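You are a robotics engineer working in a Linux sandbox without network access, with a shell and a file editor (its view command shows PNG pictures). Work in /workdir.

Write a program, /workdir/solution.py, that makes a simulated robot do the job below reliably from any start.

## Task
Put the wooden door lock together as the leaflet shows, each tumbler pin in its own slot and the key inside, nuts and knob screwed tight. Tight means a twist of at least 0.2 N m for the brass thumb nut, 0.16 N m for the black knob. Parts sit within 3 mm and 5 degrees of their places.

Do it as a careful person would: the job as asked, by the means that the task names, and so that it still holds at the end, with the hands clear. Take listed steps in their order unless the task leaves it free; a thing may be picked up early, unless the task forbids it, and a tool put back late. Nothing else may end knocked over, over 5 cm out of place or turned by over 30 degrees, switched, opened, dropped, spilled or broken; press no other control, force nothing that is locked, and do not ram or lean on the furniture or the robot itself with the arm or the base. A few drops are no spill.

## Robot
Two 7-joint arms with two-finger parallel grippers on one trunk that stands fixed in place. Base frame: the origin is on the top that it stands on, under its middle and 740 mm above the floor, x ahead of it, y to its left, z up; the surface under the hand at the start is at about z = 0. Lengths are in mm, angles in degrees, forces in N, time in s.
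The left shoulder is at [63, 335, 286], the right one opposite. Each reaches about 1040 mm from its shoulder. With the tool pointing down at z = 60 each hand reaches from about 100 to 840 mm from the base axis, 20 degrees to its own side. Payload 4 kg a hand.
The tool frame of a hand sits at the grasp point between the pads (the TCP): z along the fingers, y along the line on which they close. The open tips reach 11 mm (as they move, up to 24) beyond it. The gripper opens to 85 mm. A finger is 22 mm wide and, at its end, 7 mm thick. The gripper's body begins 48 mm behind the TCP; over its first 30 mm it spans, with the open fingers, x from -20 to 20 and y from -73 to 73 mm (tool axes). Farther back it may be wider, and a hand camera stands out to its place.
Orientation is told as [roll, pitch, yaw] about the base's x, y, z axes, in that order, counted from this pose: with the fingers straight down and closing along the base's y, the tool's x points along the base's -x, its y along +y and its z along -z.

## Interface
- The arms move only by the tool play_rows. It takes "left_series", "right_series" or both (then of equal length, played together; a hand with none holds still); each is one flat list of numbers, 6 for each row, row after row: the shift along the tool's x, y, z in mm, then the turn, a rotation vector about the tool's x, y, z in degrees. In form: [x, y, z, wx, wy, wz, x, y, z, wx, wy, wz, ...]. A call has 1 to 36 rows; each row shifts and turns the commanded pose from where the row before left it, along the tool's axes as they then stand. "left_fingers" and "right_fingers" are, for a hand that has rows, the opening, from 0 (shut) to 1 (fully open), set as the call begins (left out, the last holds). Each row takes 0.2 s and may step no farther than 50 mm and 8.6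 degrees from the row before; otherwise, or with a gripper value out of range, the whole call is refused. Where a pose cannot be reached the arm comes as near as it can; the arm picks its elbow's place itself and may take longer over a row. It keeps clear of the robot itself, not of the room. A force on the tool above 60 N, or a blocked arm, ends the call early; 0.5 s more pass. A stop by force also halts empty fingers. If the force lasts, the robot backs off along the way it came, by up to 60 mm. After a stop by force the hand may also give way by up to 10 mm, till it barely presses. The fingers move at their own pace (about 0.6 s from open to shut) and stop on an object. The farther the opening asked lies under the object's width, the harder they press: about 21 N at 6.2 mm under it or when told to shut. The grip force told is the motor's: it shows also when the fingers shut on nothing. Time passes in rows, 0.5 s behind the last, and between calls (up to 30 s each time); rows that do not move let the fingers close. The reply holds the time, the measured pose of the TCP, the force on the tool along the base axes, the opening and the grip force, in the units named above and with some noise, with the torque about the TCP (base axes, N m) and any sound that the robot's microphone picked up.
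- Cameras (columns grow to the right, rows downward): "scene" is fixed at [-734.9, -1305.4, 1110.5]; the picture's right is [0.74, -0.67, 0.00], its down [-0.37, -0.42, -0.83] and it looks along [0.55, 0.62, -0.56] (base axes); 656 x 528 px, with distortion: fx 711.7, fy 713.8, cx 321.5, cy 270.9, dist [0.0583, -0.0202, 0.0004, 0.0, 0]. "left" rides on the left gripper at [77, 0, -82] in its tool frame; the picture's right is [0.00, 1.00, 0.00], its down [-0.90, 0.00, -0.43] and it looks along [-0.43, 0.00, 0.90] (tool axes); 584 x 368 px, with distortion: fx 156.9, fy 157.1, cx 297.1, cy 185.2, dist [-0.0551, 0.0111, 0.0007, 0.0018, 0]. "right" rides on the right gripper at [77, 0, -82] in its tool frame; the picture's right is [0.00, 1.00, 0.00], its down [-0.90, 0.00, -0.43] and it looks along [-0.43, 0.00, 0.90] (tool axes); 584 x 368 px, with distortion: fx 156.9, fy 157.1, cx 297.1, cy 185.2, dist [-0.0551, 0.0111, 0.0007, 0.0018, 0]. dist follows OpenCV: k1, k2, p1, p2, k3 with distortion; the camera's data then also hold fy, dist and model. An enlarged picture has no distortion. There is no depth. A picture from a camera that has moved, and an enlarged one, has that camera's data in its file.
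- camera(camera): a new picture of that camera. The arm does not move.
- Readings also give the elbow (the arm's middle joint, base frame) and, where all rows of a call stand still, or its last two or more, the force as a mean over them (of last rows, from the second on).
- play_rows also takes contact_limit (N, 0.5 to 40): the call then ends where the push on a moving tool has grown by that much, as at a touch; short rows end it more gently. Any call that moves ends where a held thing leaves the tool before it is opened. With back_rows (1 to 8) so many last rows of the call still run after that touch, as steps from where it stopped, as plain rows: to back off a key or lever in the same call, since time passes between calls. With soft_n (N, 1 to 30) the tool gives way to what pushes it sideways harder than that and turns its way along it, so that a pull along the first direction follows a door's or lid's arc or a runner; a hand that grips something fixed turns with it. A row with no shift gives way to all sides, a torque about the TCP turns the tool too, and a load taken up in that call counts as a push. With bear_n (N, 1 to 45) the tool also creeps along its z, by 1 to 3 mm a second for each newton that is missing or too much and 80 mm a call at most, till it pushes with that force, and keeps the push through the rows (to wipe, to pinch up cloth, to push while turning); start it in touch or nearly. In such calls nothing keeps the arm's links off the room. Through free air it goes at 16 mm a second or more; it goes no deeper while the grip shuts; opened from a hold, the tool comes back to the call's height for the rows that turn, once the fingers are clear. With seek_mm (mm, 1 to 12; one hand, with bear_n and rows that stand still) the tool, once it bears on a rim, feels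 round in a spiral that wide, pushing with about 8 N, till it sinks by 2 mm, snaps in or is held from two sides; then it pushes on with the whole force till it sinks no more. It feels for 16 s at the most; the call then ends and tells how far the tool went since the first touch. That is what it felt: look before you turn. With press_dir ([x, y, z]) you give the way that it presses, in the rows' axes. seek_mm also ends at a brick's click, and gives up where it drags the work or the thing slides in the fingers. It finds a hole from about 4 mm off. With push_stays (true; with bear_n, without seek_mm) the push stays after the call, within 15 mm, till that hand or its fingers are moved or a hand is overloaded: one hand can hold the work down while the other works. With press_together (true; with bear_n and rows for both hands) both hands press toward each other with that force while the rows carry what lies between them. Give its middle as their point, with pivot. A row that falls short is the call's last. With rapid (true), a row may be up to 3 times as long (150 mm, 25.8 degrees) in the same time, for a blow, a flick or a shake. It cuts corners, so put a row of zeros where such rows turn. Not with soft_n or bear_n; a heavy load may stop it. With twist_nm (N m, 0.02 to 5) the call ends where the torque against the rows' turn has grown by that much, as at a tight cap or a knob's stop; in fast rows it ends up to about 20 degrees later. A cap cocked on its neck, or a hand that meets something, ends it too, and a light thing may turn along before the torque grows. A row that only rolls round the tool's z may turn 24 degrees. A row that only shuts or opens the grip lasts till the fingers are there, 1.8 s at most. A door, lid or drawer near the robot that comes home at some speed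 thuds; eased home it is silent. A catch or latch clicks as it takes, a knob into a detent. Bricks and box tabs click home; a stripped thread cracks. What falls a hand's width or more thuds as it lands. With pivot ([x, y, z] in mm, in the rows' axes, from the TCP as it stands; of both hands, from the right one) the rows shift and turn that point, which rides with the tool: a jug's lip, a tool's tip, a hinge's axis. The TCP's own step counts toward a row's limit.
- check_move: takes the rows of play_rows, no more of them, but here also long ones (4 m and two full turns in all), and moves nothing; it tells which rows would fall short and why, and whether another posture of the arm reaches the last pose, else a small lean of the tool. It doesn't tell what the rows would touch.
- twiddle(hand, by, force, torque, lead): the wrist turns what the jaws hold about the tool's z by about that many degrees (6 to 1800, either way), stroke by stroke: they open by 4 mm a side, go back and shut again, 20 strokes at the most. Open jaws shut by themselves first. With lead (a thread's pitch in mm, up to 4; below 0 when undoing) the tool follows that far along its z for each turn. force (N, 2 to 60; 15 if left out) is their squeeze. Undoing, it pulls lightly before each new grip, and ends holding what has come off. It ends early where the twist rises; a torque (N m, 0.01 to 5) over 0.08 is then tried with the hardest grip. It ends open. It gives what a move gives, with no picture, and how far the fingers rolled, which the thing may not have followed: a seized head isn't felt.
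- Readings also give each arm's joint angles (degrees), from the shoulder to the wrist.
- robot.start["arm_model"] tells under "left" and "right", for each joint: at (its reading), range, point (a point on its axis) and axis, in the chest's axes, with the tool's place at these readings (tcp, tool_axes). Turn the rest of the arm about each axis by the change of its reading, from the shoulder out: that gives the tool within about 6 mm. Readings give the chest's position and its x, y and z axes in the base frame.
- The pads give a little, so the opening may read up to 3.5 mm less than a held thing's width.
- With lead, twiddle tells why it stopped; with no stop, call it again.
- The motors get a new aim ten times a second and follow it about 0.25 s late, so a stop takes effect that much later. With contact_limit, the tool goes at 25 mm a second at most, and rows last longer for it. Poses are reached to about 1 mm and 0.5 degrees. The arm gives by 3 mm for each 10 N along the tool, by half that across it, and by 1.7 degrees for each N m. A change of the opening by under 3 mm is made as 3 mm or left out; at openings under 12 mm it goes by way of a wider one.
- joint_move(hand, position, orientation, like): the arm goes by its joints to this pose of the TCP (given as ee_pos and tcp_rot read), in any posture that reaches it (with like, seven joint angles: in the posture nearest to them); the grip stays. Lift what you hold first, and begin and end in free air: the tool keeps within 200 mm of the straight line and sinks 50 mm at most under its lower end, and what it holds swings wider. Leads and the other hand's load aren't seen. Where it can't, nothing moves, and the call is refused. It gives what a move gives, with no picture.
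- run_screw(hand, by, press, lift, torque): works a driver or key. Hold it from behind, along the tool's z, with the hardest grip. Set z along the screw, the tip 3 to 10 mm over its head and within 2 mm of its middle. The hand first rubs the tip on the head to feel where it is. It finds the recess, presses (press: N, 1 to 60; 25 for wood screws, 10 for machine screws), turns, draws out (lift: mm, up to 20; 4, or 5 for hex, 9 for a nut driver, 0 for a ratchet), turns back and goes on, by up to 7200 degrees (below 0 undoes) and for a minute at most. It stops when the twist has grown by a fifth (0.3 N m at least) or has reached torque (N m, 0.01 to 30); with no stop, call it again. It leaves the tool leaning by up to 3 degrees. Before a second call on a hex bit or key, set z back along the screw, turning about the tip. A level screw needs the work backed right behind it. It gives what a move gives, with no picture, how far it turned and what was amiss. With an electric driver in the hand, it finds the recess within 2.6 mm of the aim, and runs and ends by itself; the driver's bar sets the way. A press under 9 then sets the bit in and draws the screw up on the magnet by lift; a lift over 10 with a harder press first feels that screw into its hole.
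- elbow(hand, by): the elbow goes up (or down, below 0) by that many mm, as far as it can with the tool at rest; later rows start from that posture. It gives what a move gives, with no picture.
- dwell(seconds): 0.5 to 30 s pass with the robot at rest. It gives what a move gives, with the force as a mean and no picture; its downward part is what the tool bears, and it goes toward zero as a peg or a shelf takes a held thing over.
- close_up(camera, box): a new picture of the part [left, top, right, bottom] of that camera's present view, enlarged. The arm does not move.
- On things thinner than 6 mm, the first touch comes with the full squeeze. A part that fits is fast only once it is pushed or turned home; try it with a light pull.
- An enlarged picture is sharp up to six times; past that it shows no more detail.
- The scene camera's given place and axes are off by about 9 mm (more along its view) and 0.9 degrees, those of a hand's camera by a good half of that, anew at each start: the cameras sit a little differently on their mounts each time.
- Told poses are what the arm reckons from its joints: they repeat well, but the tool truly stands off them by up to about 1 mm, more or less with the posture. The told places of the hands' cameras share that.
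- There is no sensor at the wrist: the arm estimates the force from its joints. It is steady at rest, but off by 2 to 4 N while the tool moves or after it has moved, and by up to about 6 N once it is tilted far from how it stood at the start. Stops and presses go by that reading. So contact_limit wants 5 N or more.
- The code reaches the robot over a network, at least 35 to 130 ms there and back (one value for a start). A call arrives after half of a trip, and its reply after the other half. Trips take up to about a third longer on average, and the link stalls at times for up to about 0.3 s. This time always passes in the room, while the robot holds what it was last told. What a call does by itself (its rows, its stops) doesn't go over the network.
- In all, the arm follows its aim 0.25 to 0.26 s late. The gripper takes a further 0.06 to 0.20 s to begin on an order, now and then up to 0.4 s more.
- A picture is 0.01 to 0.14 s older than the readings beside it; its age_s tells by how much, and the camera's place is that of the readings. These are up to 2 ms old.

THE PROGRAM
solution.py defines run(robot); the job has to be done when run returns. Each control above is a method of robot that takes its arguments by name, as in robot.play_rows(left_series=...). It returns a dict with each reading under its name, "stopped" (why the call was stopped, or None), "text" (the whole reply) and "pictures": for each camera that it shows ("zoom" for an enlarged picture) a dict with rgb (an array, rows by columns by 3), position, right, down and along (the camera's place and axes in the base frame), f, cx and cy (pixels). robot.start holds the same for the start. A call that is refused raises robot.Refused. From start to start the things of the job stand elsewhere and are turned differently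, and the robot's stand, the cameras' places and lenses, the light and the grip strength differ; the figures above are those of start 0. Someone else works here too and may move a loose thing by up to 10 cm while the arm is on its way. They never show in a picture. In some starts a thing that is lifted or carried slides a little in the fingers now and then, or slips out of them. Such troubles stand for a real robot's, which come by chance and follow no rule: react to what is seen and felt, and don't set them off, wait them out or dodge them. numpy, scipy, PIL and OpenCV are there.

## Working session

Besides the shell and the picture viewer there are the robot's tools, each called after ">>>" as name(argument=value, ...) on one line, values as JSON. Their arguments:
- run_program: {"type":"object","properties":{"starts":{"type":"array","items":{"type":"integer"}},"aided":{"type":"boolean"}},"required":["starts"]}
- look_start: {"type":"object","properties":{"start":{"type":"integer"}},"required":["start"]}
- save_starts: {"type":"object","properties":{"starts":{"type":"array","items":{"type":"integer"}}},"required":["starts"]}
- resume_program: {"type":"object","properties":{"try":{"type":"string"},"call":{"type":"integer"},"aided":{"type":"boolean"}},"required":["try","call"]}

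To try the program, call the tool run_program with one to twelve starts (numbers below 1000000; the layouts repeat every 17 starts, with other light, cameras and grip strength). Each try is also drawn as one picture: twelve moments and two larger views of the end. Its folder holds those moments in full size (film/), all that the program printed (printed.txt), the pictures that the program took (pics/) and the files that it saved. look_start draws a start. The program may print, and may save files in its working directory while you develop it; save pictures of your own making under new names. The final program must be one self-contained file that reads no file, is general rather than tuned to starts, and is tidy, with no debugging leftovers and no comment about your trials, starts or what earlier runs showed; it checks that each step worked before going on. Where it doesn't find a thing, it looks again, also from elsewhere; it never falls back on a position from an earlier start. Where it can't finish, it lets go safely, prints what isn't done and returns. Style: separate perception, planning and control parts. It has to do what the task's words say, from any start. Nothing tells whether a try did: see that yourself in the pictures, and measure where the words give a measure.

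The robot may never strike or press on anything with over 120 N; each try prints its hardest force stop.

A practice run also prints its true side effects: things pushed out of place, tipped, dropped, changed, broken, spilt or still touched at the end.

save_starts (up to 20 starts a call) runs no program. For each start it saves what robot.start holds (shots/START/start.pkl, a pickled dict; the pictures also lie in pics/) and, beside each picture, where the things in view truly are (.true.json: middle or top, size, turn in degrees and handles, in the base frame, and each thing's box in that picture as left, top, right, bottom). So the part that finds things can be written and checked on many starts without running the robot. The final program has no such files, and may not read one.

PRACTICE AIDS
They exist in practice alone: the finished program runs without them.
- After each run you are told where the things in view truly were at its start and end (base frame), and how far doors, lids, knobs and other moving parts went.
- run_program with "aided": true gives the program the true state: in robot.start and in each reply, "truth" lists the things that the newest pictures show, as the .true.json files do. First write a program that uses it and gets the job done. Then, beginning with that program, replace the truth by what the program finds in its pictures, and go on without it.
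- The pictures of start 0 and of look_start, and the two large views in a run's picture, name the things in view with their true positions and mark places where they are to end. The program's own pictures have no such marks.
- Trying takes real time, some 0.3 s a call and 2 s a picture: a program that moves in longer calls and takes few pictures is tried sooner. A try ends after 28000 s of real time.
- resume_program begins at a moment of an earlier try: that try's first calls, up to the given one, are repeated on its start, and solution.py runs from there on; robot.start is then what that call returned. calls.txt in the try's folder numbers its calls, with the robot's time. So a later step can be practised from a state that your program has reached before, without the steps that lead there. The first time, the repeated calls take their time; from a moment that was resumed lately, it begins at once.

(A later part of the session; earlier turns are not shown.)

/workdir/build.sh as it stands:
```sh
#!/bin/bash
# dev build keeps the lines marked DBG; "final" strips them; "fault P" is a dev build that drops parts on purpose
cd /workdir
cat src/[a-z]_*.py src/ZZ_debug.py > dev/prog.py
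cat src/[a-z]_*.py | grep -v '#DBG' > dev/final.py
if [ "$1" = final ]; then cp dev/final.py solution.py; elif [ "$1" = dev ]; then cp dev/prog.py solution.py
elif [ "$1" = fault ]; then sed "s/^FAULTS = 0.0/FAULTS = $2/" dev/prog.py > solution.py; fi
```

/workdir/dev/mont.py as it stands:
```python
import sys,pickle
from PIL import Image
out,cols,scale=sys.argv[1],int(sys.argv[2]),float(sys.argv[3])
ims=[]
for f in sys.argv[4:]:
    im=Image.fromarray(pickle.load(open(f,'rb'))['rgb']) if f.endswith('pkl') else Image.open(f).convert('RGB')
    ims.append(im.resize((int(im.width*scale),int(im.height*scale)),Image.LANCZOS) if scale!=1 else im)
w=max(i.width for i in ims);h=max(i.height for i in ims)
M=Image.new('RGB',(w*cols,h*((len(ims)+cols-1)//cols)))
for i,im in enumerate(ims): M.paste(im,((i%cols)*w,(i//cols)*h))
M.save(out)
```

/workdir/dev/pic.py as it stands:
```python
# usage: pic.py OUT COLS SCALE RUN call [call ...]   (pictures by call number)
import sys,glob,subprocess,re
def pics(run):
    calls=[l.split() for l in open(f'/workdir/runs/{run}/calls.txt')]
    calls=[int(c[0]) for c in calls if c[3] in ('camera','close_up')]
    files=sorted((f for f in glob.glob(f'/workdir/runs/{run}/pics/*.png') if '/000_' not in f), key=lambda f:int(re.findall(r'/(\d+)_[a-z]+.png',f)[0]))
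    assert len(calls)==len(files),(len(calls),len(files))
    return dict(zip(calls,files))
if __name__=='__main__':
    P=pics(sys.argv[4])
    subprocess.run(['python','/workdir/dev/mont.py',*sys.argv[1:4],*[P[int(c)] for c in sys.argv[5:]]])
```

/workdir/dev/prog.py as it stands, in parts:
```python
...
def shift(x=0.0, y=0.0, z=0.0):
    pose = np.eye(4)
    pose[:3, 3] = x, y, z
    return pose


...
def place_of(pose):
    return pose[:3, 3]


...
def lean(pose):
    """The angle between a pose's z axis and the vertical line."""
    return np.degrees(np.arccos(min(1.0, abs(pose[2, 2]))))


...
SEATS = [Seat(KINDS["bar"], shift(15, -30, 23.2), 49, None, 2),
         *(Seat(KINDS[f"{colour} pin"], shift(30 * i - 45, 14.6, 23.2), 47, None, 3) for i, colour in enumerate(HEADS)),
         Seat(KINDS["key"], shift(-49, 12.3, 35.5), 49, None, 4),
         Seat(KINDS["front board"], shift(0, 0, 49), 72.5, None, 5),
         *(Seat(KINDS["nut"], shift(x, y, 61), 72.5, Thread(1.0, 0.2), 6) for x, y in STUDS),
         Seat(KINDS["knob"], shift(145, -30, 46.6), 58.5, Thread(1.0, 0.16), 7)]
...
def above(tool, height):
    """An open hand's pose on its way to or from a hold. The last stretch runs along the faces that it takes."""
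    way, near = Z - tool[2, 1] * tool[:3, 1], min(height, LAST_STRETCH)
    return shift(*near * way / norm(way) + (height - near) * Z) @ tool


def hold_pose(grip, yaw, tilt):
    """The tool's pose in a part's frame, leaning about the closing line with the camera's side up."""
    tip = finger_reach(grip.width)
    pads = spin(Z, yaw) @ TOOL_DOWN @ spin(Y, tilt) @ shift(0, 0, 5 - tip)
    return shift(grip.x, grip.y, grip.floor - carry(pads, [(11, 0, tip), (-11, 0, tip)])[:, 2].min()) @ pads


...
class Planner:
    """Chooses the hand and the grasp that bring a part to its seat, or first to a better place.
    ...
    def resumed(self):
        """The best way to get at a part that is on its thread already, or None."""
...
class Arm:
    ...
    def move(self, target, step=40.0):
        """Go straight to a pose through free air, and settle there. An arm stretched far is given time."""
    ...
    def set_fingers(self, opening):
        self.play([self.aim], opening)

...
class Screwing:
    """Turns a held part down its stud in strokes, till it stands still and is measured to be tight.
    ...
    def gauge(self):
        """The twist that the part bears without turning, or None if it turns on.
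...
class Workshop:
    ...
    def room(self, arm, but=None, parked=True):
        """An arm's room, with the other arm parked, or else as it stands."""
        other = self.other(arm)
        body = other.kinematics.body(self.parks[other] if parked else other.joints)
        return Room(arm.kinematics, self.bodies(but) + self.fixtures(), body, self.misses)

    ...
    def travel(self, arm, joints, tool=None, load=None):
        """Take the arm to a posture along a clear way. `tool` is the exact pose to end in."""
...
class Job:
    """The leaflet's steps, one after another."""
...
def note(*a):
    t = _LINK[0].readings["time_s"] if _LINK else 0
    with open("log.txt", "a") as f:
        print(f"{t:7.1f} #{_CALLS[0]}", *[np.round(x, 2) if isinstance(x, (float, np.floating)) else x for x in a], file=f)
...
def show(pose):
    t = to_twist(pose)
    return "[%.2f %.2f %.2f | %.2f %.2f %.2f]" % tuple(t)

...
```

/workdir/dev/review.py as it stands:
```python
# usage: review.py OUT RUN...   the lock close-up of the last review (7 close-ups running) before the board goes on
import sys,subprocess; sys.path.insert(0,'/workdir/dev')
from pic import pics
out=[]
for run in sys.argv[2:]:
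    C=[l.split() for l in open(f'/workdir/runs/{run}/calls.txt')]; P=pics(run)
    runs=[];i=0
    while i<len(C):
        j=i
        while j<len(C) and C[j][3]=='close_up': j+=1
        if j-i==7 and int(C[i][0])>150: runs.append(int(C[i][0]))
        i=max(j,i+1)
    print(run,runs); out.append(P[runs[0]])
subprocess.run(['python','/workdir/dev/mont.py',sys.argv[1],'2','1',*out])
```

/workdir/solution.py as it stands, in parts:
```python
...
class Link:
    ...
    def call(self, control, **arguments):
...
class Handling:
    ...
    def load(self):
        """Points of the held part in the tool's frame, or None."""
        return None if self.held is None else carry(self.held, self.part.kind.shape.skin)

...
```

>>> run_program(starts=[140,141,142,143,144,145,146,147,148,149,150,151])

```text
start 140: the program ran to its end; ended at 1832 s after 1119 calls; force stops 0; side effects: none; picture: runs/046_start140/film.png
truly, at the start (base frame, mm): notched sliding bar middle [166.0, 153.0, 18.0], turned 77.0 degrees; red tumbler pin middle [-10.0, -91.0, 12.0], turned 52.0 degrees; cream tumbler pin middle [-108.0, -76.0, 12.0], turned -16.0 degrees; black tumbler pin middle [308.0, 168.0, 12.0], turned 101.0 degrees; yellow tumbler pin middle [247.0, -208.0, 12.0], turned 42.0 degrees; toothed wooden key middle [269.0, -26.0, 6.0], turned 92.0 degrees; lock front board middle [800.0, -50.0, 15.0], turned -125.0 degrees; brass thumb nut middle [449.0, 138.0, 7.0], turned 86.0 degrees; brass thumb nut middle [346.0, 112.0, 7.0], turned 141.0 degrees; brass thumb nut middle [790.0, 133.0, 7.0], turned 99.0 degrees; brass thumb nut middle [508.0, 165.0, 7.0], turned 54.0 degrees; black knob middle [134.0, -112.0, 16.0], turned -133.0 degrees; lock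 leaflet middle [478.0, 331.0, 133.0], turned 0.0 degrees
truly, at the end (base frame, mm): notched sliding bar middle [505.0, -35.0, 42.0], turned 0.0 degrees; black tumbler pin middle [505.0, 9.0, 36.0], turned 1.0 degrees; yellow tumbler pin middle [535.0, 10.0, 36.0], turned 0.0 degrees; toothed wooden key middle [441.0, 7.0, 42.0], turned 0.0 degrees; lock front board middle [490.0, -5.0, 64.0], turned -180.0 degrees; brass thumb nut middle [402.0, 54.0, 69.0], turned 54.0 degrees; brass thumb nut middle [578.0, 54.0, 68.0], turned 129.0 degrees; brass thumb nut middle [402.0, -64.0, 69.0], turned 47.0 degrees; brass thumb nut middle [578.0, -64.0, 68.0], turned 15.0 degrees; black knob middle [635.0, -36.0, 64.0], turned -89.0 degrees; lock leaflet middle [478.0, 331.0, 133.0], turned 0.0 degrees
Trying again: the front board has been moved.
The nut is tight: 0.37 N m.
The nut is tight: 0.41 N m.
The nut is tight: 0.45 N m.
The nut is tight: 0.42 N m.
The knob is tight: 0.36 N m.
The lock is together.

start 141: the program ran to its end; ended at 2025 s after 1311 calls; force stops 0; side effects: none; picture: runs/046_start141/film.png
truly, at the start (base frame, mm): notched sliding bar middle [149.0, 89.0, 18.0], turned 90.0 degrees; red tumbler pin middle [299.0, 38.0, 12.0], turned -176.0 degrees; cream tumbler pin middle [222.0, -42.0, 12.0], turned -23.0 degrees; black tumbler pin middle [384.0, -185.0, 12.0], turned 50.0 degrees; yellow tumbler pin middle [296.0, 134.0, 12.0], turned -24.0 degrees; toothed wooden key middle [379.0, 18.0, 6.0], turned 98.0 degrees; lock front board middle [926.0, -122.0, 15.0], turned -6.0 degrees; brass thumb nut middle [625.0, 109.0, 7.0], turned -5.0 degrees; brass thumb nut middle [896.0, 213.0, 7.0], turned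 -31.0 degrees; brass thumb nut middle [559.0, 143.0, 7.0], turned -67.0 degrees; brass thumb nut middle [638.0, -153.0, 7.0], turned 159.0 degrees; black knob middle [-12.0, 122.0, 16.0], turned 67.0 degrees; lock leaflet middle [558.0, 312.0, 133.0], turned -2.0 degrees
truly, at the end (base frame, mm): notched sliding bar middle [606.0, -35.0, 42.0], turned 0.0 degrees; red tumbler pin middle [545.0, 9.0, 36.0], turned 0.0 degrees; cream tumbler pin middle [575.0, 9.0, 36.0], turned 0.0 degrees; black tumbler pin middle [605.0, 9.0, 36.0], turned 0.0 degrees; yellow tumbler pin middle [635.0, 9.0, 36.0], turned 0.0 degrees; toothed wooden key middle [542.0, 7.0, 42.0], turned 0.0 degrees; lock front board middle [589.0, -4.0, 64.0], turned 0.0 degrees; brass thumb nut middle [678.0, 54.0, 69.0], turned 35.0 degrees; brass thumb nut middle [502.0, -64.0, 69.0], turned -87.0 degrees; brass thumb nut middle [502.0, 54.0, 69.0], turned -91.0 degrees; brass thumb nut middle [678.0, -64.0, 69.0], turned 156.0 degrees; black knob middle [736.0, -35.0, 64.0], turned 3.0 degrees; lock leaflet middle [558.0, 312.0, 133.0], turned -2.0 degrees
Trying again: the left arm was stopped: stopped in row 5 (left hand): the held thing left the tool; the commanded pose is now the measured one.
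The nut is tight: 0.36 N m.
The nut is tight: 0.28 N m.
The nut is tight: 0.33 N m.
The nut is only as tight as the fingers get it: 0.20 N m.
Trying again: the right arm was stopped: stopped (right hand): the held thing left the tool; the commanded pose is now the measured one.
Trying again: the right arm was stopped: stopped in row 5 (right hand): the held thing left the tool; the commanded pose is now the measured one.
The knob is tight: 0.34 N m.
The lock is together.

start 142: the program ran to its end; ended at 1836 s after 1183 calls; force stops 0; side effects: none; picture: runs/046_start142/film.png
truly, at the start (base frame, mm): notched sliding bar middle [122.0, -57.0, 18.0], turned 81.0 degrees; red tumbler pin middle [283.0, -210.0, 12.0], turned -94.0 degrees; cream tumbler pin middle [302.0, -44.0, 12.0], turned 32.0 degrees; black tumbler pin middle [281.0, 117.0, 12.0], turned -79.0 degrees; yellow tumbler pin middle [215.0, 85.0, 12.0], turned -179.0 degrees; toothed wooden key middle [393.0, -12.0, 6.0], turned 102.0 degrees; lock front board middle [918.0, -53.0, 15.0], turned -75.0 degrees; brass thumb nut middle [769.0, 313.0, 7.0], turned -39.0 degrees; brass thumb nut middle [527.0, 144.0, 7.0], turned -3.0 degrees; brass thumb nut middle [737.0, 174.0, 7.0], turned -134.0 degrees; brass thumb nut middle [615.0, 147.0, 7.0], turned -123.0 degrees; black knob middle [158.0, 190.0, 16.0], turned 147.0 degrees; lock leaflet middle [481.0, 309.0, 133.0], turned 1.0 degrees
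truly, at the end (base frame, mm): notched sliding bar middle [604.0, -35.0, 42.0], turned 0.0 degrees; red tumbler pin middle [545.0, 10.0, 36.0], turned 0.0 degrees; cream tumbler pin middle [575.0, 9.0, 36.0], turned 0.0 degrees; black tumbler pin middle [605.0, 9.0, 36.0], turned 0.0 degrees; yellow tumbler pin middle [635.0, 9.0, 36.0], turned 0.0 degrees; toothed wooden key middle [542.0, 8.0, 42.0], turned 0.0 degrees; lock front board middle [591.0, -4.0, 64.0], turned 0.0 degrees; brass thumb nut middle [502.0, -64.0, 69.0], turned -106.0 degrees; brass thumb nut middle [502.0, 54.0, 69.0], turned -15.0 degrees; brass thumb nut middle [678.0, 54.0, 68.0], turned -165.0 degrees; brass thumb nut middle [678.0, -64.0, 68.0], turned -154.0 degrees; black knob middle [734.0, -35.0, 64.0], turned 102.0 degrees; lock leaflet middle [481.0, 309.0, 133.0], turned 1.0 degrees
The nut is tight: 0.32 N m.
The nut is tight: 0.37 N m.
The nut is tight: 0.38 N m.
The nut is tight: 0.36 N m.
The knob is tight: 0.27 N m.
The lock is together.

start 143: the program ran to its end; ended at 1622 s after 1030 calls; force stops 0; side effects: none; picture: runs/046_start143/film.png
truly, at the start (base frame, mm): notched sliding bar middle [375.0, 155.0, 18.0], turned 0.0 degrees; red tumbler pin middle [513.0, -111.0, 12.0], turned -161.0 degrees; cream tumbler pin middle [352.0, 345.0, 12.0], turned 63.0 degrees; black tumbler pin middle [357.0, 246.0, 12.0], turned 85.0 degrees; yellow tumbler pin middle [201.0, -73.0, 12.0], turned -105.0 degrees; toothed wooden key middle [284.0, 89.0, 6.0], turned -4.0 degrees; lock front board middle [326.0, -588.0, 15.0], turned 170.0 degrees; brass thumb nut middle [499.0, -327.0, 7.0], turned -19.0 degrees; brass thumb nut middle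 [476.0, -263.0, 7.0], turned -178.0 degrees; brass thumb nut middle [571.0, -494.0, 7.0], turned 99.0 degrees; brass thumb nut middle [558.0, -440.0, 7.0], turned 49.0 degrees; black knob middle [574.0, 200.0, 16.0], turned 150.0 degrees; lock leaflet middle [663.0, -160.0, 133.0], turned -87.0 degrees; cover bead middle [345.0, -731.0, 6.0], turned 0.0 degrees
truly, at the end (base frame, mm): notched sliding bar middle [315.0, -253.0, 42.0], turned -90.0 degrees; red tumbler pin middle [360.0, -195.0, 36.0], turned -90.0 degrees; cream tumbler pin middle [360.0, -225.0, 36.0], turned -91.0 degrees; black tumbler pin middle [360.0, -255.0, 36.0], turned -90.0 degrees; yellow tumbler pin middle [360.0, -285.0, 36.0], turned -91.0 degrees; toothed wooden key middle [358.0, -192.0, 42.0], turned -90.0 degrees; lock front board middle [346.0, -240.0, 64.0], turned -90.0 degrees; brass thumb nut middle [286.0, -328.0, 69.0], turned -83.0 degrees; brass thumb nut middle [404.0, -152.0, 69.0], turned -176.0 degrees; brass thumb nut middle [286.0, -152.0, 69.0], turned 139.0 degrees; brass thumb nut middle [404.0, -328.0, 69.0], turned 48.0 degrees; black knob middle [316.0, -383.0, 64.0], turned -135.0 degrees
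The nut is tight: 0.39 N m.
The nut is tight: 0.29 N m.
The nut is tight: 0.32 N m.
The nut is tight: 0.33 N m.
The knob is tight: 0.28 N m.
The lock is together.

start 144: the program ran to its end; ended at 2141 s after 1575 calls; force stops 0; side effects: none; picture: runs/046_start144/film.png
truly, at the start (base frame, mm): notched sliding bar middle [136.0, 50.0, 18.0], turned 91.0 degrees; red tumbler pin middle [411.0, 80.0, 12.0], turned 175.0 degrees; cream tumbler pin middle [321.0, 107.0, 12.0], turned -114.0 degrees; black tumbler pin middle [354.0, 3.0, 12.0], turned -106.0 degrees; yellow tumbler pin middle [218.0, 45.0, 12.0], turned 178.0 degrees; toothed wooden key middle [398.0, -163.0, 6.0], turned -70.0 degrees; lock front board middle [928.0, -18.0, 15.0], turned -5.0 degrees; brass thumb nut middle [762.0, 223.0, 7.0], turned -66.0 degrees; brass thumb nut middle [476.0, 145.0, 7.0], turned 28.0 degrees; brass thumb nut middle [849.0, 172.0, 7.0], turned -128.0 degrees; brass thumb nut middle [712.0, -181.0, 7.0], turned 176.0 degrees; black knob middle [168.0, -133.0, 16.0], turned 79.0 degrees; lock leaflet middle [516.0, 324.0, 133.0], turned -2.0 degrees
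truly, at the end (base frame, mm): notched sliding bar middle [603.0, -35.0, 42.0], turned 0.0 degrees; red tumbler pin middle [545.0, 9.0, 36.0], turned 0.0 degrees; cream tumbler pin middle [575.0, 10.0, 36.0], turned 0.0 degrees; black tumbler pin middle [605.0, 9.0, 36.0], turned -1.0 degrees; yellow tumbler pin middle [635.0, 9.0, 36.0], turned -1.0 degrees; toothed wooden key middle [541.0, 7.0, 42.0], turned 0.0 degrees; lock front board middle [591.0, -6.0, 64.0], turned 0.0 degrees; brass thumb nut middle [678.0, 54.0, 68.0], turned -119.0 degrees; brass thumb nut middle [502.0, 54.0, 69.0], turned 11.0 degrees; brass thumb nut middle [502.0, -64.0, 69.0], turned 179.0 degrees; brass thumb nut middle [678.0, -64.0, 68.0], turned 169.0 degrees; black knob middle [733.0, -35.0, 64.0], turned 124.0 degrees; lock leaflet middle [516.0, 324.0, 133.0], turned -2.0 degrees
The nut is tight: 0.32 N m.
The nut is tight: 0.30 N m.
The nut is tight: 0.41 N m.
The nut is tight: 0.32 N m.
The nut is tight: 0.35 N m.
The knob is tight: 0.37 N m.
The lock is together.

start 145: the program ran to its end; ended at 1549 s after 1050 calls; force stops 0; side effects: none; picture: runs/046_start145/film.png
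truly, at the start (base frame, mm): notched sliding bar middle [360.0, 271.0, 18.0], turned -1.0 degrees; red tumbler pin middle [167.0, 54.0, 12.0], turned -117.0 degrees; cream tumbler pin middle [475.0, 355.0, 12.0], turned 94.0 degrees; black tumbler pin middle [241.0, 347.0, 12.0], turned -71.0 degrees; yellow tumbler pin middle [331.0, 192.0, 12.0], turned 107.0 degrees; toothed wooden key middle [403.0, 48.0, 6.0], turned -170.0 degrees; lock front board middle [302.0, -462.0, 15.0], turned 73.0 degrees; brass thumb nut middle [575.0, -429.0, 7.0], turned -132.0 degrees; brass thumb nut middle [496.0, -275.0, 7.0], turned 27.0 degrees; brass thumb nut middle [470.0, -73.0, 7.0], turned -99.0 degrees; brass thumb nut middle [494.0, -175.0, 7.0], turned 33.0 degrees; black knob middle [323.0, 409.0, 16.0], turned -80.0 degrees; lock leaflet middle [641.0, -85.0, 133.0], turned -89.0 degrees
truly, at the end (base frame, mm): notched sliding bar middle [315.0, -156.0, 42.0], turned -90.0 degrees; red tumbler pin middle [360.0, -95.0, 36.0], turned -89.0 degrees; cream tumbler pin middle [360.0, -125.0, 36.0], turned -90.0 degrees; black tumbler pin middle [361.0, -155.0, 36.0], turned -89.0 degrees; yellow tumbler pin middle [360.0, -185.0, 36.0], turned -90.0 degrees; toothed wooden key middle [358.0, -91.0, 42.0], turned -90.0 degrees; lock front board middle [345.0, -140.0, 64.0], turned -90.0 degrees; brass thumb nut middle [404.0, -228.0, 68.0], turned -123.0 degrees; brass thumb nut middle [286.0, -52.0, 68.0], turned 89.0 degrees; brass thumb nut middle [404.0, -52.0, 69.0], turned -97.0 degrees; brass thumb nut middle [286.0, -228.0, 68.0], turned -24.0 degrees; black knob middle [314.0, -286.0, 64.0], turned -171.0 degrees
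The nut is tight: 0.52 N m.
The nut is tight: 0.53 N m.
The nut is tight: 0.53 N m.
The nut is tight: 0.49 N m.
The knob is tight: 0.41 N m.
The lock is together.

start 146: the program ran to its end; ended at 1720 s after 1096 calls; force stops 0; side effects: none; picture: runs/046_start146/film.png
truly, at the start (base frame, mm): notched sliding bar middle [484.0, 288.0, 18.0], turned -5.0 degrees; red tumbler pin middle [155.0, 214.0, 12.0], turned 167.0 degrees; cream tumbler pin middle [518.0, 450.0, 12.0], turned 124.0 degrees; black tumbler pin middle [192.0, 333.0, 12.0], turned -108.0 degrees; yellow tumbler pin middle [336.0, 410.0, 12.0], turned -156.0 degrees; toothed wooden key middle [302.0, 97.0, 6.0], turned 16.0 degrees; lock front board middle [237.0, -427.0, 15.0], turned -103.0 degrees; brass thumb nut middle [498.0, -124.0, 7.0], turned 142.0 degrees; brass thumb nut middle [507.0, -279.0, 7.0], turned 156.0 degrees; brass thumb nut middle [428.0, -457.0, 7.0], turned -42.0 degrees; brass thumb nut middle [642.0, -410.0, 7.0], turned -123.0 degrees; black knob middle [482.0, 51.0, 16.0], turned 31.0 degrees; lock leaflet middle [654.0, -131.0, 133.0], turned -86.0 degrees; cover bead middle [345.0, -631.0, 6.0], turned 0.0 degrees
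truly, at the end (base frame, mm): notched sliding bar middle [315.0, -155.0, 42.0], turned -90.0 degrees; cream tumbler pin middle [359.0, -125.0, 36.0], turned -90.0 degrees; black tumbler pin middle [359.0, -155.0, 36.0], turned -90.0 degrees; yellow tumbler pin middle [360.0, -185.0, 36.0], turned -90.0 degrees; toothed wooden key middle [357.0, -91.0, 42.0], turned -90.0 degrees; lock front board middle [345.0, -139.0, 64.0], turned -90.0 degrees; brass thumb nut middle [404.0, -52.0, 68.0], turned 125.0 degrees; brass thumb nut middle [404.0, -228.0, 68.0], turned 137.0 degrees; brass thumb nut middle [286.0, -228.0, 68.0], turned -22.0 degrees; brass thumb nut middle [286.0, -52.0, 68.0], turned -18.0 degrees; black knob middle [314.0, -285.0, 64.0], turned -15.0 degrees; louvre slat middle [320.0, -760.0, 30.0], turned 76.0 degrees
The nut is tight: 0.54 N m.
The nut is tight: 0.51 N m.
The nut is tight: 0.69 N m.
The nut is tight: 0.53 N m.
The knob is tight: 0.42 N m.
The lock is together.

start 147: the program ran to its end; ended at 1808 s after 1136 calls; force stops 0; side effects: none; picture: runs/046_start147/film.png
truly, at the start (base frame, mm): notched sliding bar middle [419.0, 335.0, 18.0], turned -13.0 degrees; red tumbler pin middle [218.0, -156.0, 12.0], turned -153.0 degrees; cream tumbler pin middle [386.0, 101.0, 12.0], turned -67.0 degrees; black tumbler pin middle [131.0, 201.0, 12.0], turned 126.0 degrees; yellow tumbler pin middle [506.0, 110.0, 12.0], turned 18.0 degrees; toothed wooden key middle [518.0, -124.0, 6.0], turned -89.0 degrees; lock front board middle [294.0, -569.0, 15.0], turned 124.0 degrees; brass thumb nut middle [196.0, -269.0, 7.0], turned -143.0 degrees; brass thumb nut middle [500.0, -345.0, 7.0], turned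 -16.0 degrees; brass thumb nut middle [459.0, -510.0, 7.0], turned 25.0 degrees; brass thumb nut middle [650.0, -470.0, 7.0], turned 167.0 degrees; black knob middle [218.0, 102.0, 16.0], turned 177.0 degrees; lock leaflet middle [670.0, -166.0, 133.0], turned -93.0 degrees
truly, at the end (base frame, mm): notched sliding bar middle [315.0, -255.0, 42.0], turned -90.0 degrees; red tumbler pin middle [359.0, -195.0, 36.0], turned -90.0 degrees; cream tumbler pin middle [360.0, -225.0, 36.0], turned -90.0 degrees; black tumbler pin middle [360.0, -255.0, 36.0], turned -90.0 degrees; yellow tumbler pin middle [361.0, -285.0, 36.0], turned -90.0 degrees; toothed wooden key middle [357.0, -192.0, 42.0], turned -90.0 degrees; lock front board middle [346.0, -240.0, 64.0], turned -90.0 degrees; brass thumb nut middle [286.0, -152.0, 68.0], turned -157.0 degrees; brass thumb nut middle [404.0, -152.0, 68.0], turned -12.0 degrees; brass thumb nut middle [286.0, -328.0, 68.0], turned 30.0 degrees; brass thumb nut middle [404.0, -328.0, 68.0], turned 151.0 degrees; black knob middle [314.0, -385.0, 64.0], turned 86.0 degrees
The nut is tight: 0.52 N m.
The nut is tight: 0.47 N m.
The nut is tight: 0.48 N m.
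The nut is tight: 0.45 N m.
The knob is tight: 0.38 N m.
The lock is together.

start 148: the program ran to its end; ended at 1838 s after 1309 calls; force stops 0; side effects: none; picture: runs/046_start148/film.png
truly, at the start (base frame, mm): notched sliding bar middle [418.0, 392.0, 18.0], turned -166.0 degrees; red tumbler pin middle [408.0, 205.0, 12.0], turned -101.0 degrees; cream tumbler pin middle [218.0, 13.0, 12.0], turned -49.0 degrees; black tumbler pin middle [208.0, 250.0, 12.0], turned -28.0 degrees; yellow tumbler pin middle [470.0, -58.0, 12.0], turned -4.0 degrees; toothed wooden key middle [385.0, 99.0, 6.0], turned -4.0 degrees; lock front board middle [279.0, -448.0, 15.0], turned -69.0 degrees; brass thumb nut middle [534.0, -24.0, 7.0], turned 7.0 degrees; brass thumb nut middle [528.0, -138.0, 7.0], turned -69.0 degrees; brass thumb nut middle [516.0, -318.0, 7.0], turned -25.0 degrees; brass thumb nut middle [159.0, -228.0, 7.0], turned -78.0 degrees; black knob middle [610.0, 221.0, 16.0], turned -106.0 degrees; lock leaflet middle [679.0, -141.0, 133.0], turned -91.0 degrees
truly, at the end (base frame, mm): notched sliding bar middle [315.0, -155.0, 42.0], turned -90.0 degrees; red tumbler pin middle [361.0, -95.0, 36.0], turned -90.0 degrees; yellow tumbler pin middle [359.0, -185.0, 36.0], turned -90.0 degrees; toothed wooden key middle [357.0, -92.0, 42.0], turned -90.0 degrees; lock front board middle [346.0, -140.0, 64.0], turned 90.0 degrees; brass thumb nut middle [286.0, -228.0, 69.0], turned -35.0 degrees; brass thumb nut middle [404.0, -52.0, 69.0], turned -64.0 degrees; brass thumb nut middle [404.0, -228.0, 69.0], turned -28.0 degrees; brass thumb nut middle [286.0, -52.0, 69.0], turned -83.0 degrees; black knob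 middle [314.0, -285.0, 64.0], turned -152.0 degrees; louvre slat middle [320.0, -760.0, 30.0], turned 76.0 degrees
The nut is tight: 0.31 N m.
The nut is tight: 0.27 N m.
The nut is tight: 0.30 N m.
The nut is tight: 0.26 N m.
The knob is tight: 0.24 N m.
The lock is together.

start 149: the program ran to its end; ended at 1864 s after 1147 calls; force stops 0; side effects: none; picture: runs/046_start149/film.png
truly, at the start (base frame, mm): notched sliding bar middle [393.0, 312.0, 18.0], turned -3.0 degrees; red tumbler pin middle [480.0, 97.0, 12.0], turned -120.0 degrees; cream tumbler pin middle [233.0, 173.0, 12.0], turned -108.0 degrees; black tumbler pin middle [219.0, 45.0, 12.0], turned -54.0 degrees; yellow tumbler pin middle [422.0, 404.0, 12.0], turned 36.0 degrees; toothed wooden key middle [389.0, 17.0, 6.0], turned 4.0 degrees; lock front board middle [482.0, -523.0, 15.0], turned -20.0 degrees; brass thumb nut middle [488.0, -280.0, 7.0], turned -88.0 degrees; brass thumb nut middle [478.0, -177.0, 7.0], turned -43.0 degrees; brass thumb nut middle [209.0, -406.0, 7.0], turned -38.0 degrees; brass thumb nut middle [480.0, -354.0, 7.0], turned 39.0 degrees; black knob middle [476.0, 234.0, 16.0], turned -91.0 degrees; lock leaflet middle [665.0, -114.0, 133.0], turned -93.0 degrees; cover bead middle [345.0, -681.0, 6.0], turned 0.0 degrees
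truly, at the end (base frame, mm): notched sliding bar middle [315.0, -205.0, 42.0], turned -90.0 degrees; red tumbler pin middle [360.0, -145.0, 36.0], turned -90.0 degrees; cream tumbler pin middle [360.0, -175.0, 36.0], turned -90.0 degrees; black tumbler pin middle [360.0, -205.0, 36.0], turned -90.0 degrees; yellow tumbler pin middle [359.0, -235.0, 36.0], turned -90.0 degrees; toothed wooden key middle [357.0, -141.0, 42.0], turned -90.0 degrees; lock front board middle [345.0, -190.0, 64.0], turned 90.0 degrees; brass thumb nut middle [286.0, -278.0, 68.0], turned -124.0 degrees; brass thumb nut middle [404.0, -102.0, 69.0], turned -55.0 degrees; brass thumb nut middle [286.0, -102.0, 68.0], turned -24.0 degrees; brass thumb nut middle [404.0, -278.0, 68.0], turned 22.0 degrees; black knob middle [314.0, -335.0, 64.0], turned 94.0 degrees
Trying again: the key has been moved.
The nut is tight: 0.44 N m.
The nut is tight: 0.41 N m.
The nut is tight: 0.63 N m.
The nut is tight: 0.51 N m.
The knob is tight: 0.45 N m.
The lock is together.

start 150: the program ran to its end; ended at 1671 s after 1056 calls; force stops 0; side effects: none; picture: runs/046_start150/film.png
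truly, at the start (base frame, mm): notched sliding bar middle [492.0, 299.0, 18.0], turned 26.0 degrees; red tumbler pin middle [416.0, 160.0, 12.0], turned -20.0 degrees; cream tumbler pin middle [421.0, 436.0, 12.0], turned 118.0 degrees; black tumbler pin middle [195.0, -84.0, 12.0], turned 31.0 degrees; yellow tumbler pin middle [180.0, 247.0, 12.0], turned 138.0 degrees; toothed wooden key middle [365.0, 70.0, 6.0], turned -2.0 degrees; lock front board middle [243.0, -417.0, 15.0], turned 110.0 degrees; brass thumb nut middle [481.0, -156.0, 7.0], turned -147.0 degrees; brass thumb nut middle [454.0, -289.0, 7.0], turned 37.0 degrees; brass thumb nut middle [562.0, -463.0, 7.0], turned 169.0 degrees; brass thumb nut middle [647.0, -376.0, 7.0], turned -1.0 degrees; black knob middle [220.0, 362.0, 16.0], turned -60.0 degrees; lock leaflet middle [628.0, -98.0, 133.0], turned -94.0 degrees; cover bead middle [345.0, -631.0, 6.0], turned 0.0 degrees; cover bead middle [345.0, -695.0, 6.0], turned 0.0 degrees; corner peg middle [472.0, -769.0, 35.0], turned -90.0 degrees
truly, at the end (base frame, mm): notched sliding bar middle [315.0, -156.0, 42.0], turned -90.0 degrees; red tumbler pin middle [360.0, -95.0, 36.0], turned -91.0 degrees; cream tumbler pin middle [360.0, -125.0, 36.0], turned -91.0 degrees; toothed wooden key middle [357.0, -91.0, 42.0], turned -90.0 degrees; lock front board middle [345.0, -140.0, 64.0], turned 90.0 degrees; brass thumb nut middle [404.0, -52.0, 69.0], turned -142.0 degrees; brass thumb nut middle [286.0, -228.0, 68.0], turned 47.0 degrees; brass thumb nut middle [404.0, -228.0, 69.0], turned 176.0 degrees; brass thumb nut middle [286.0, -52.0, 69.0], turned 111.0 degrees; black knob middle [314.0, -286.0, 64.0], turned 30.0 degrees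; louvre slat middle [320.0, -760.0, 30.0], turned 76.0 degrees
The nut is tight: 0.38 N m.
The nut is tight: 0.32 N m.
The nut is tight: 0.40 N m.
The nut is tight: 0.33 N m.
The knob is tight: 0.33 N m.
The lock is together.

start 151: the program ran to its end; ended at 1691 s after 1069 calls; force stops 0; side effects: none; picture: runs/046_start151/film.png
truly, at the start (base frame, mm): notched sliding bar middle [274.0, 706.0, 18.0], turned -88.0 degrees; red tumbler pin middle [564.0, 598.0, 12.0], turned 176.0 degrees; cream tumbler pin middle [180.0, 613.0, 12.0], turned -9.0 degrees; black tumbler pin middle [362.0, 817.0, 12.0], turned -27.0 degrees; yellow tumbler pin middle [452.0, 856.0, 12.0], turned -137.0 degrees; toothed wooden key middle [386.0, 486.0, 6.0], turned 167.0 degrees; lock front board middle [186.0, 0.0, 15.0], turned -118.0 degrees; brass thumb nut middle [480.0, 312.0, 7.0], turned 110.0 degrees; brass thumb nut middle [484.0, 176.0, 7.0], turned 54.0 degrees; brass thumb nut middle [479.0, 18.0, 7.0], turned 120.0 degrees; brass thumb nut middle [515.0, -48.0, 7.0], turned -134.0 degrees; black knob middle [413.0, 694.0, 16.0], turned 115.0 degrees
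truly, at the end (base frame, mm): notched sliding bar middle [315.0, 245.0, 42.0], turned -90.0 degrees; red tumbler pin middle [359.0, 305.0, 36.0], turned -89.0 degrees; cream tumbler pin middle [361.0, 275.0, 36.0], turned -90.0 degrees; black tumbler pin middle [361.0, 245.0, 36.0], turned -90.0 degrees; yellow tumbler pin middle [360.0, 215.0, 36.0], turned -90.0 degrees; toothed wooden key middle [358.0, 310.0, 42.0], turned -90.0 degrees; lock front board middle [346.0, 260.0, 64.0], turned -90.0 degrees; brass thumb nut middle [404.0, 348.0, 69.0], turned 96.0 degrees; brass thumb nut middle [404.0, 172.0, 68.0], turned 41.0 degrees; brass thumb nut middle [286.0, 172.0, 68.0], turned 109.0 degrees; brass thumb nut middle [286.0, 348.0, 68.0], turned -113.0 degrees; black knob middle [314.0, 115.0, 64.0], turned 25.0 degrees; louvre slat middle [320.0, -360.0, 30.0], turned 76.0 degrees; louvre slat middle [320.0, -390.0, 30.0], turned 76.0 degrees; louvre slat middle [320.0, -420.0, 30.0], turned 76.0 degrees; louvre slat middle [320.0, -450.0, 30.0], turned 76.0 degrees
The nut is tight: 0.40 N m.
The nut is tight: 0.40 N m.
The nut is tight: 0.44 N m.
The nut is tight: 0.33 N m.
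The knob is tight: 0.37 N m.
The lock is together.
```

```bash
cd /workdir && OMP_NUM_THREADS=1 python dev/review.py /tmp/rev.png 046_start140 046_start146 046_start148 046_start150; cat dev/mkresume.py; cat runs/046_start141/printed.txt; awk '{print $4}' runs/046_start141/calls.txt | uniq -c | awk '{n+=$1; if ($1>20 || $2!="play_rows") printf "%s:%s x%s | ", n, $2, $1}' | tail -c 2500
```

```text
046_start140 [230]
046_start146 [227]
046_start148 [216]
046_start150 [209]
# usage: mkresume.py RUN STATE [file with extra code that may use job, shop, scout, handling]
import sys,base64,subprocess,textwrap
subprocess.run('/workdir/build.sh')
blob=base64.b64encode(open(f'/workdir/runs/{sys.argv[1]}/st/{sys.argv[2]}.pkl','rb').read()).decode()
body=open(sys.argv[3]).read() if len(sys.argv)>3 else 'if handling: handling.back_out()\njob.assemble()\njob.withdraw()\n'
open('/workdir/solution.py','w').write(open('/workdir/dev/prog.py').read()+f'''

def run(robot):
    import base64
    job, handling = load_state(robot, pickle.loads(base64.b64decode("{blob}")))
    shop, scout = job.shop, job.scout
'''+textwrap.indent(body,'    '))
Trying again: the left arm was stopped: stopped in row 5 (left hand): the held thing left the tool; the commanded pose is now the measured one.
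The nut is tight: 0.36 N m.
The nut is tight: 0.28 N m.
The nut is tight: 0.33 N m.
The nut is only as tight as the fingers get it: 0.20 N m.
Trying again: the right arm was stopped: stopped (right hand): the held thing left the tool; the commanded pose is now the measured one.
Trying again: the right arm was stopped: stopped in row 5 (right hand): the held thing left the tool; the commanded pose is now the measured one.
The knob is tight: 0.34 N m.
The lock is together.
lose_up x5 | 109:joint_move x1 | 112:close_up x3 | 113:joint_move x1 | 115:close_up x1 | 118:close_up x1 | 121:close_up x1 | 123:joint_move x2 | 125:close_up x2 | 128:close_up x2 | 132:close_up x1 | 137:close_up x1 | 138:joint_move x1 | 140:close_up x1 | 143:close_up x1 | 146:close_up x1 | 148:joint_move x2 | 150:close_up x2 | 153:close_up x2 | 157:close_up x1 | 162:close_up x1 | 163:joint_move x1 | 165:close_up x1 | 168:close_up x1 | 171:close_up x1 | 173:joint_move x2 | 175:close_up x2 | 178:close_up x2 | 182:close_up x1 | 187:close_up x1 | 188:joint_move x1 | 195:close_up x6 | 197:joint_move x2 | 199:close_up x1 | 202:close_up x1 | 205:close_up x1 | 207:joint_move x2 | 209:close_up x2 | 212:close_up x2 | 216:close_up x1 | 221:close_up x1 | 222:joint_move x1 | 230:close_up x7 | 231:joint_move x1 | 233:close_up x1 | 236:close_up x1 | 239:close_up x1 | 241:joint_move x2 | 243:close_up x2 | 246:close_up x2 | 250:close_up x1 | 255:close_up x1 | 258:joint_move x3 | 260:close_up x1 | 263:close_up x1 | 266:close_up x1 | 267:joint_move x1 | 269:close_up x2 | 272:close_up x2 | 275:close_up x1 | 407:play_rows x132 | 408:close_up x1 | 410:joint_move x2 | 412:close_up x1 | 415:close_up x1 | 418:close_up x1 | 420:joint_move x2 | 422:close_up x2 | 425:close_up x2 | 428:close_up x1 | 559:play_rows x131 | 560:close_up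 x1 | 562:joint_move x2 | 564:close_up x1 | 569:close_up x1 | 571:joint_move x2 | 573:close_up x2 | 576:close_up x2 | 579:close_up x1 | 711:play_rows x132 | 712:close_up x1 | 713:joint_move x1 | 715:close_up x1 | 718:close_up x1 | 721:close_up x1 | 723:joint_move x2 | 725:close_up x2 | 728:close_up x2 | 731:close_up x1 | 1016:play_rows x285 | 1017:close_up x1 | 1020:joint_move x3 | 1022:close_up x1 | 1025:close_up x1 | 1028:close_up x1 | 1029:joint_move x1 | 1033:joint_move x1 | 1042:close_up x8 | 1043:joint_move x1 | 1051:close_up x8 | 1052:joint_move x1 | 1063:close_up x11 | 1064:joint_move x1 | 1066:close_up x1 | 1069:close_up x1 | 1072:close_up x1 | 1074:joint_move x2 | 1075:close_up x1 | 1082:close_up x1 | 1083:joint_move x1 | 1085:close_up x1 | 1088:close_up x1 | 1091:close_up x1 | 1095:joint_move x4 | 1096:close_up x1 | 1103:close_up x1 | 1105:joint_move x2 | 1107:close_up x1 | 1110:close_up x1 | 1117:joint_move x1 | 1123:close_up x5 | 1124:joint_move x1 | 1126:close_up x1 | 1129:close_up x1 | 1132:close_up x1 | 1133:joint_move x1 | 1135:close_up x2 | 1138:close_up x2 | 1141:close_up x1 | 1309:play_rows x168 | 1310:close_up x1 | 1311:joint_move x1 | 
```

View /workdir/runs/046_start141/film.png

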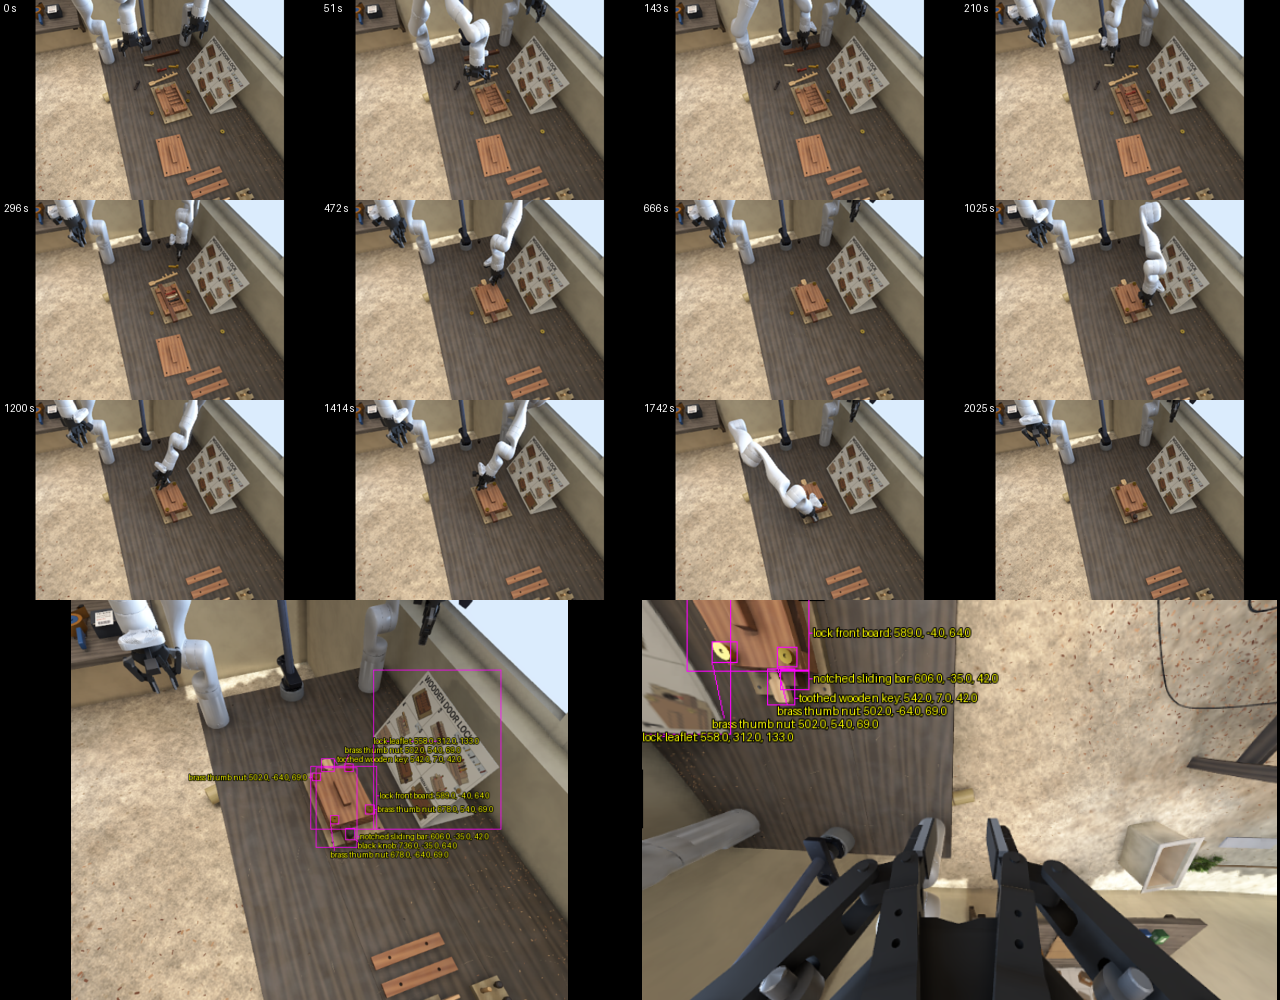

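View /tmp/rev.png

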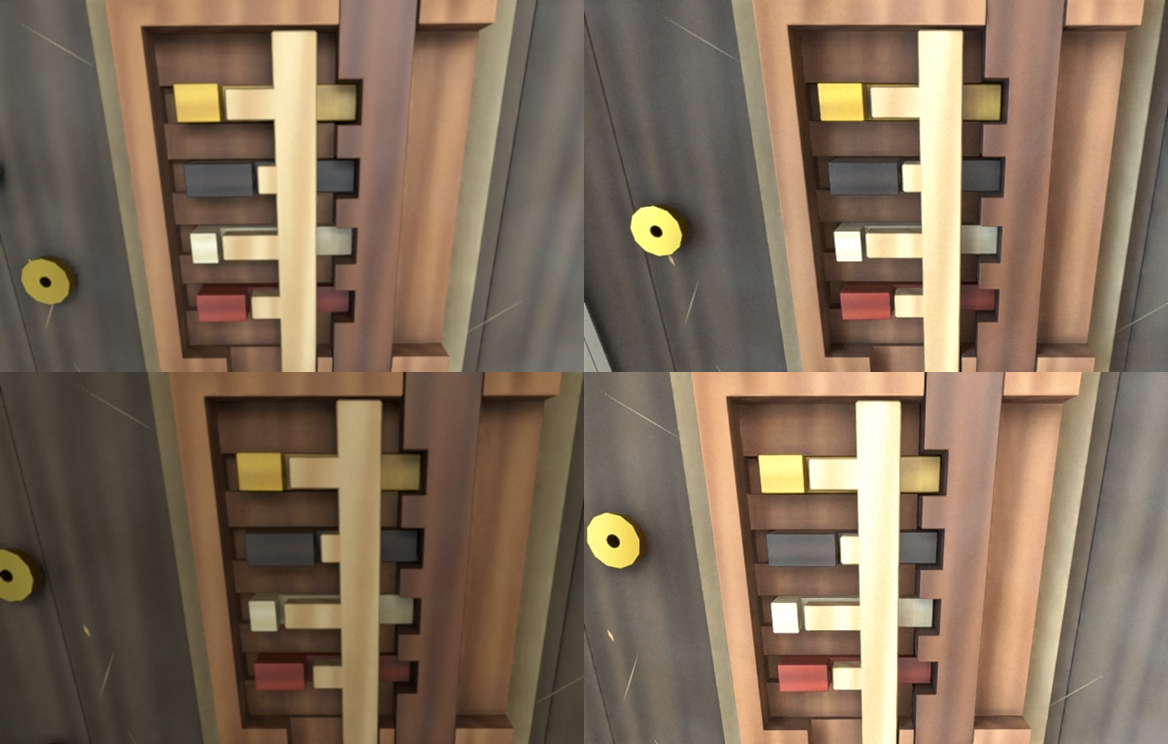

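```bash
cd /workdir && cp solution.py dev/final_046.py && ./build.sh && cat dev/prog.py > solution.py && cat >> solution.py <<'EOF'


def run(robot):
    job = Job(robot); shop, scout = job.shop, job.scout
    arm = shop.arms["left"]
    note("at", show(arm.tool), lean(arm.tool), arm.joints, arm.opening)
    shop.lock = shift(590, -5, 0)
    seat = [s for s in SEATS if s.kind.name == "nut"][3]
    for a in shop.arms.values():
        shop.parks[a] = a.joints
    part = next(p for p in shop.parts if p.kind.name == "nut")
    hold = hold_pose(part.kind.grips[0], 0, 0)
    point = np.r_[place_of(arm.tool)[:2], 61.0]
    note("point", point, place_of(shop.lock @ seat.pose))
    shop.lock = shift(*(point - place_of(shop.lock @ seat.pose))) @ shop.lock
    part.pose = shop.lock @ seat.pose
    for sides in (["left"],):
        rooms = {s: shop.room(shop.arms[s], part) for s in sides}
        T = Planner(rooms, {s: a.joints for s, a in shop.arms.items()}, part, seat, shop.lock, shop.free_places).resumed()
        note("plan", T.side, T.put.sweep, T.put.posture, T.put.opening, lean(T.put.pose @ T.put.hold))
        tool = T.pick.pose @ T.pick.hold
        shop.travel(arm, T.pick.posture, above(tool, T.pick.rise))
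        arm.set_fingers(T.put.opening)
        arm.move(tool, 10)
        s = Screwing(arm, T, point, 0.0)
        for k in range(3):
            s.__dict__.pop("idle", None)
            note("IDLE", s.idle)
            for _ in range(3):
                note("RESULT", s.gauge())
        arm.set_fingers(T.put.opening)
        arm.move(above(arm.aim, 40), 10)
EOF
```

```text
(no output)
```

>>> resume_program(try="046_start141", call=1017, aided=true)

```text
start 141: the program crashed; ended at 1546 s after 0 calls; force stops 0; side effects: none; picture: runs/047_start141/film.png
truly, at the start (base frame, mm): notched sliding bar middle [149.0, 89.0, 18.0], turned 90.0 degrees; red tumbler pin middle [299.0, 38.0, 12.0], turned -176.0 degrees; cream tumbler pin middle [222.0, -42.0, 12.0], turned -23.0 degrees; black tumbler pin middle [384.0, -185.0, 12.0], turned 50.0 degrees; yellow tumbler pin middle [296.0, 134.0, 12.0], turned -24.0 degrees; toothed wooden key middle [379.0, 18.0, 6.0], turned 98.0 degrees; lock front board middle [926.0, -122.0, 15.0], turned -6.0 degrees; brass thumb nut middle [625.0, 109.0, 7.0], turned -5.0 degrees; brass thumb nut middle [896.0, 213.0, 7.0], turned -31.0 degrees; brass thumb nut middle [559.0, 143.0, 7.0], turned -67.0 degrees; brass thumb nut middle [638.0, -153.0, 7.0], turned 159.0 degrees; black knob middle [-12.0, 122.0, 16.0], turned 67.0 degrees; lock leaflet middle [558.0, 312.0, 133.0], turned -2.0 degrees
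truly, at the end (base frame, mm): notched sliding bar middle [605.0, -35.0, 42.0], turned 0.0 degrees; red tumbler pin middle [545.0, 9.0, 36.0], turned 0.0 degrees; cream tumbler pin middle [575.0, 9.0, 36.0], turned 0.0 degrees; black tumbler pin middle [605.0, 9.0, 36.0], turned 0.0 degrees; yellow tumbler pin middle [635.0, 9.0, 36.0], turned 0.0 degrees; toothed wooden key middle [542.0, 7.0, 42.0], turned 0.0 degrees; lock front board middle [589.0, -4.0, 64.0], turned 0.0 degrees; brass thumb nut middle [678.0, 54.0, 69.0], turned 35.0 degrees; brass thumb nut middle [502.0, -64.0, 69.0], turned -87.0 degrees; brass thumb nut middle [502.0, 54.0, 69.0], turned -91.0 degrees; brass thumb nut middle [678.0, -64.0, 69.0], turned 156.0 degrees; black knob middle [-12.0, 122.0, 16.0], turned 67.0 degrees; lock leaflet middle [558.0, 312.0, 133.0], turned -2.0 degrees
Traceback (most recent call last):
  File "solution.py", line 2655, in run
    job = Job(robot); shop, scout = job.shop, job.scout
  File "solution.py", line 2463, in __init__
    self.shop = Workshop(robot)
                ~~~~~~~~^^^^^^^
  File "solution.py", line 1895, in __init__
    self.arms = {side: Arm(self.link, side) for side in ("left", "right")}
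                       ~~~^^^^^^^^^^^^^^^^^
  File "solution.py", line 1667, in __init__
    self.camera = Camera(link.robot.start["pictures"][side], self.tool)
                         ~~~~~~~~~~~~~~~~~~~~~~~~~~~~^^^^^^
KeyError: 'left'
```

>>> save_starts(starts=[141])

```text
shots/141: start.pkl, pics/000_scene.true.json, pics/000_right.true.json, pics/000_left.true.json
```

```bash
cd /workdir && python - <<'EOF'
import pickle,base64,numpy as np
d=pickle.load(open('shots/141/start.pkl','rb'))
st={k:v for k,v in d.items() if k!='pictures'}
st['pictures']={s:dict(d['pictures'][s],rgb=np.zeros((368,584,0),np.uint8)) for s in ('left','right')}
st['truth']=[]
blob=base64.b64encode(pickle.dumps(st)).decode()
s=open('solution.py').read()
s=s.replace('''def run(robot):
    job = Job(robot); shop, scout = job.shop, job.scout
''','''def run(robot):
    import base64
    class Proxy:
        start = pickle.loads(base64.b64decode("%s"))
        def __getattr__(self, name): return getattr(robot, name)
    job = Job(Proxy()); shop, scout = job.shop, job.scout
    shop.link.call("dwell", seconds=0.5)
    for a in shop.arms.values(): a.aim = a.tool
''' % blob)
open('solution.py','w').write(s)
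EOF
```

```text
(no output)
```

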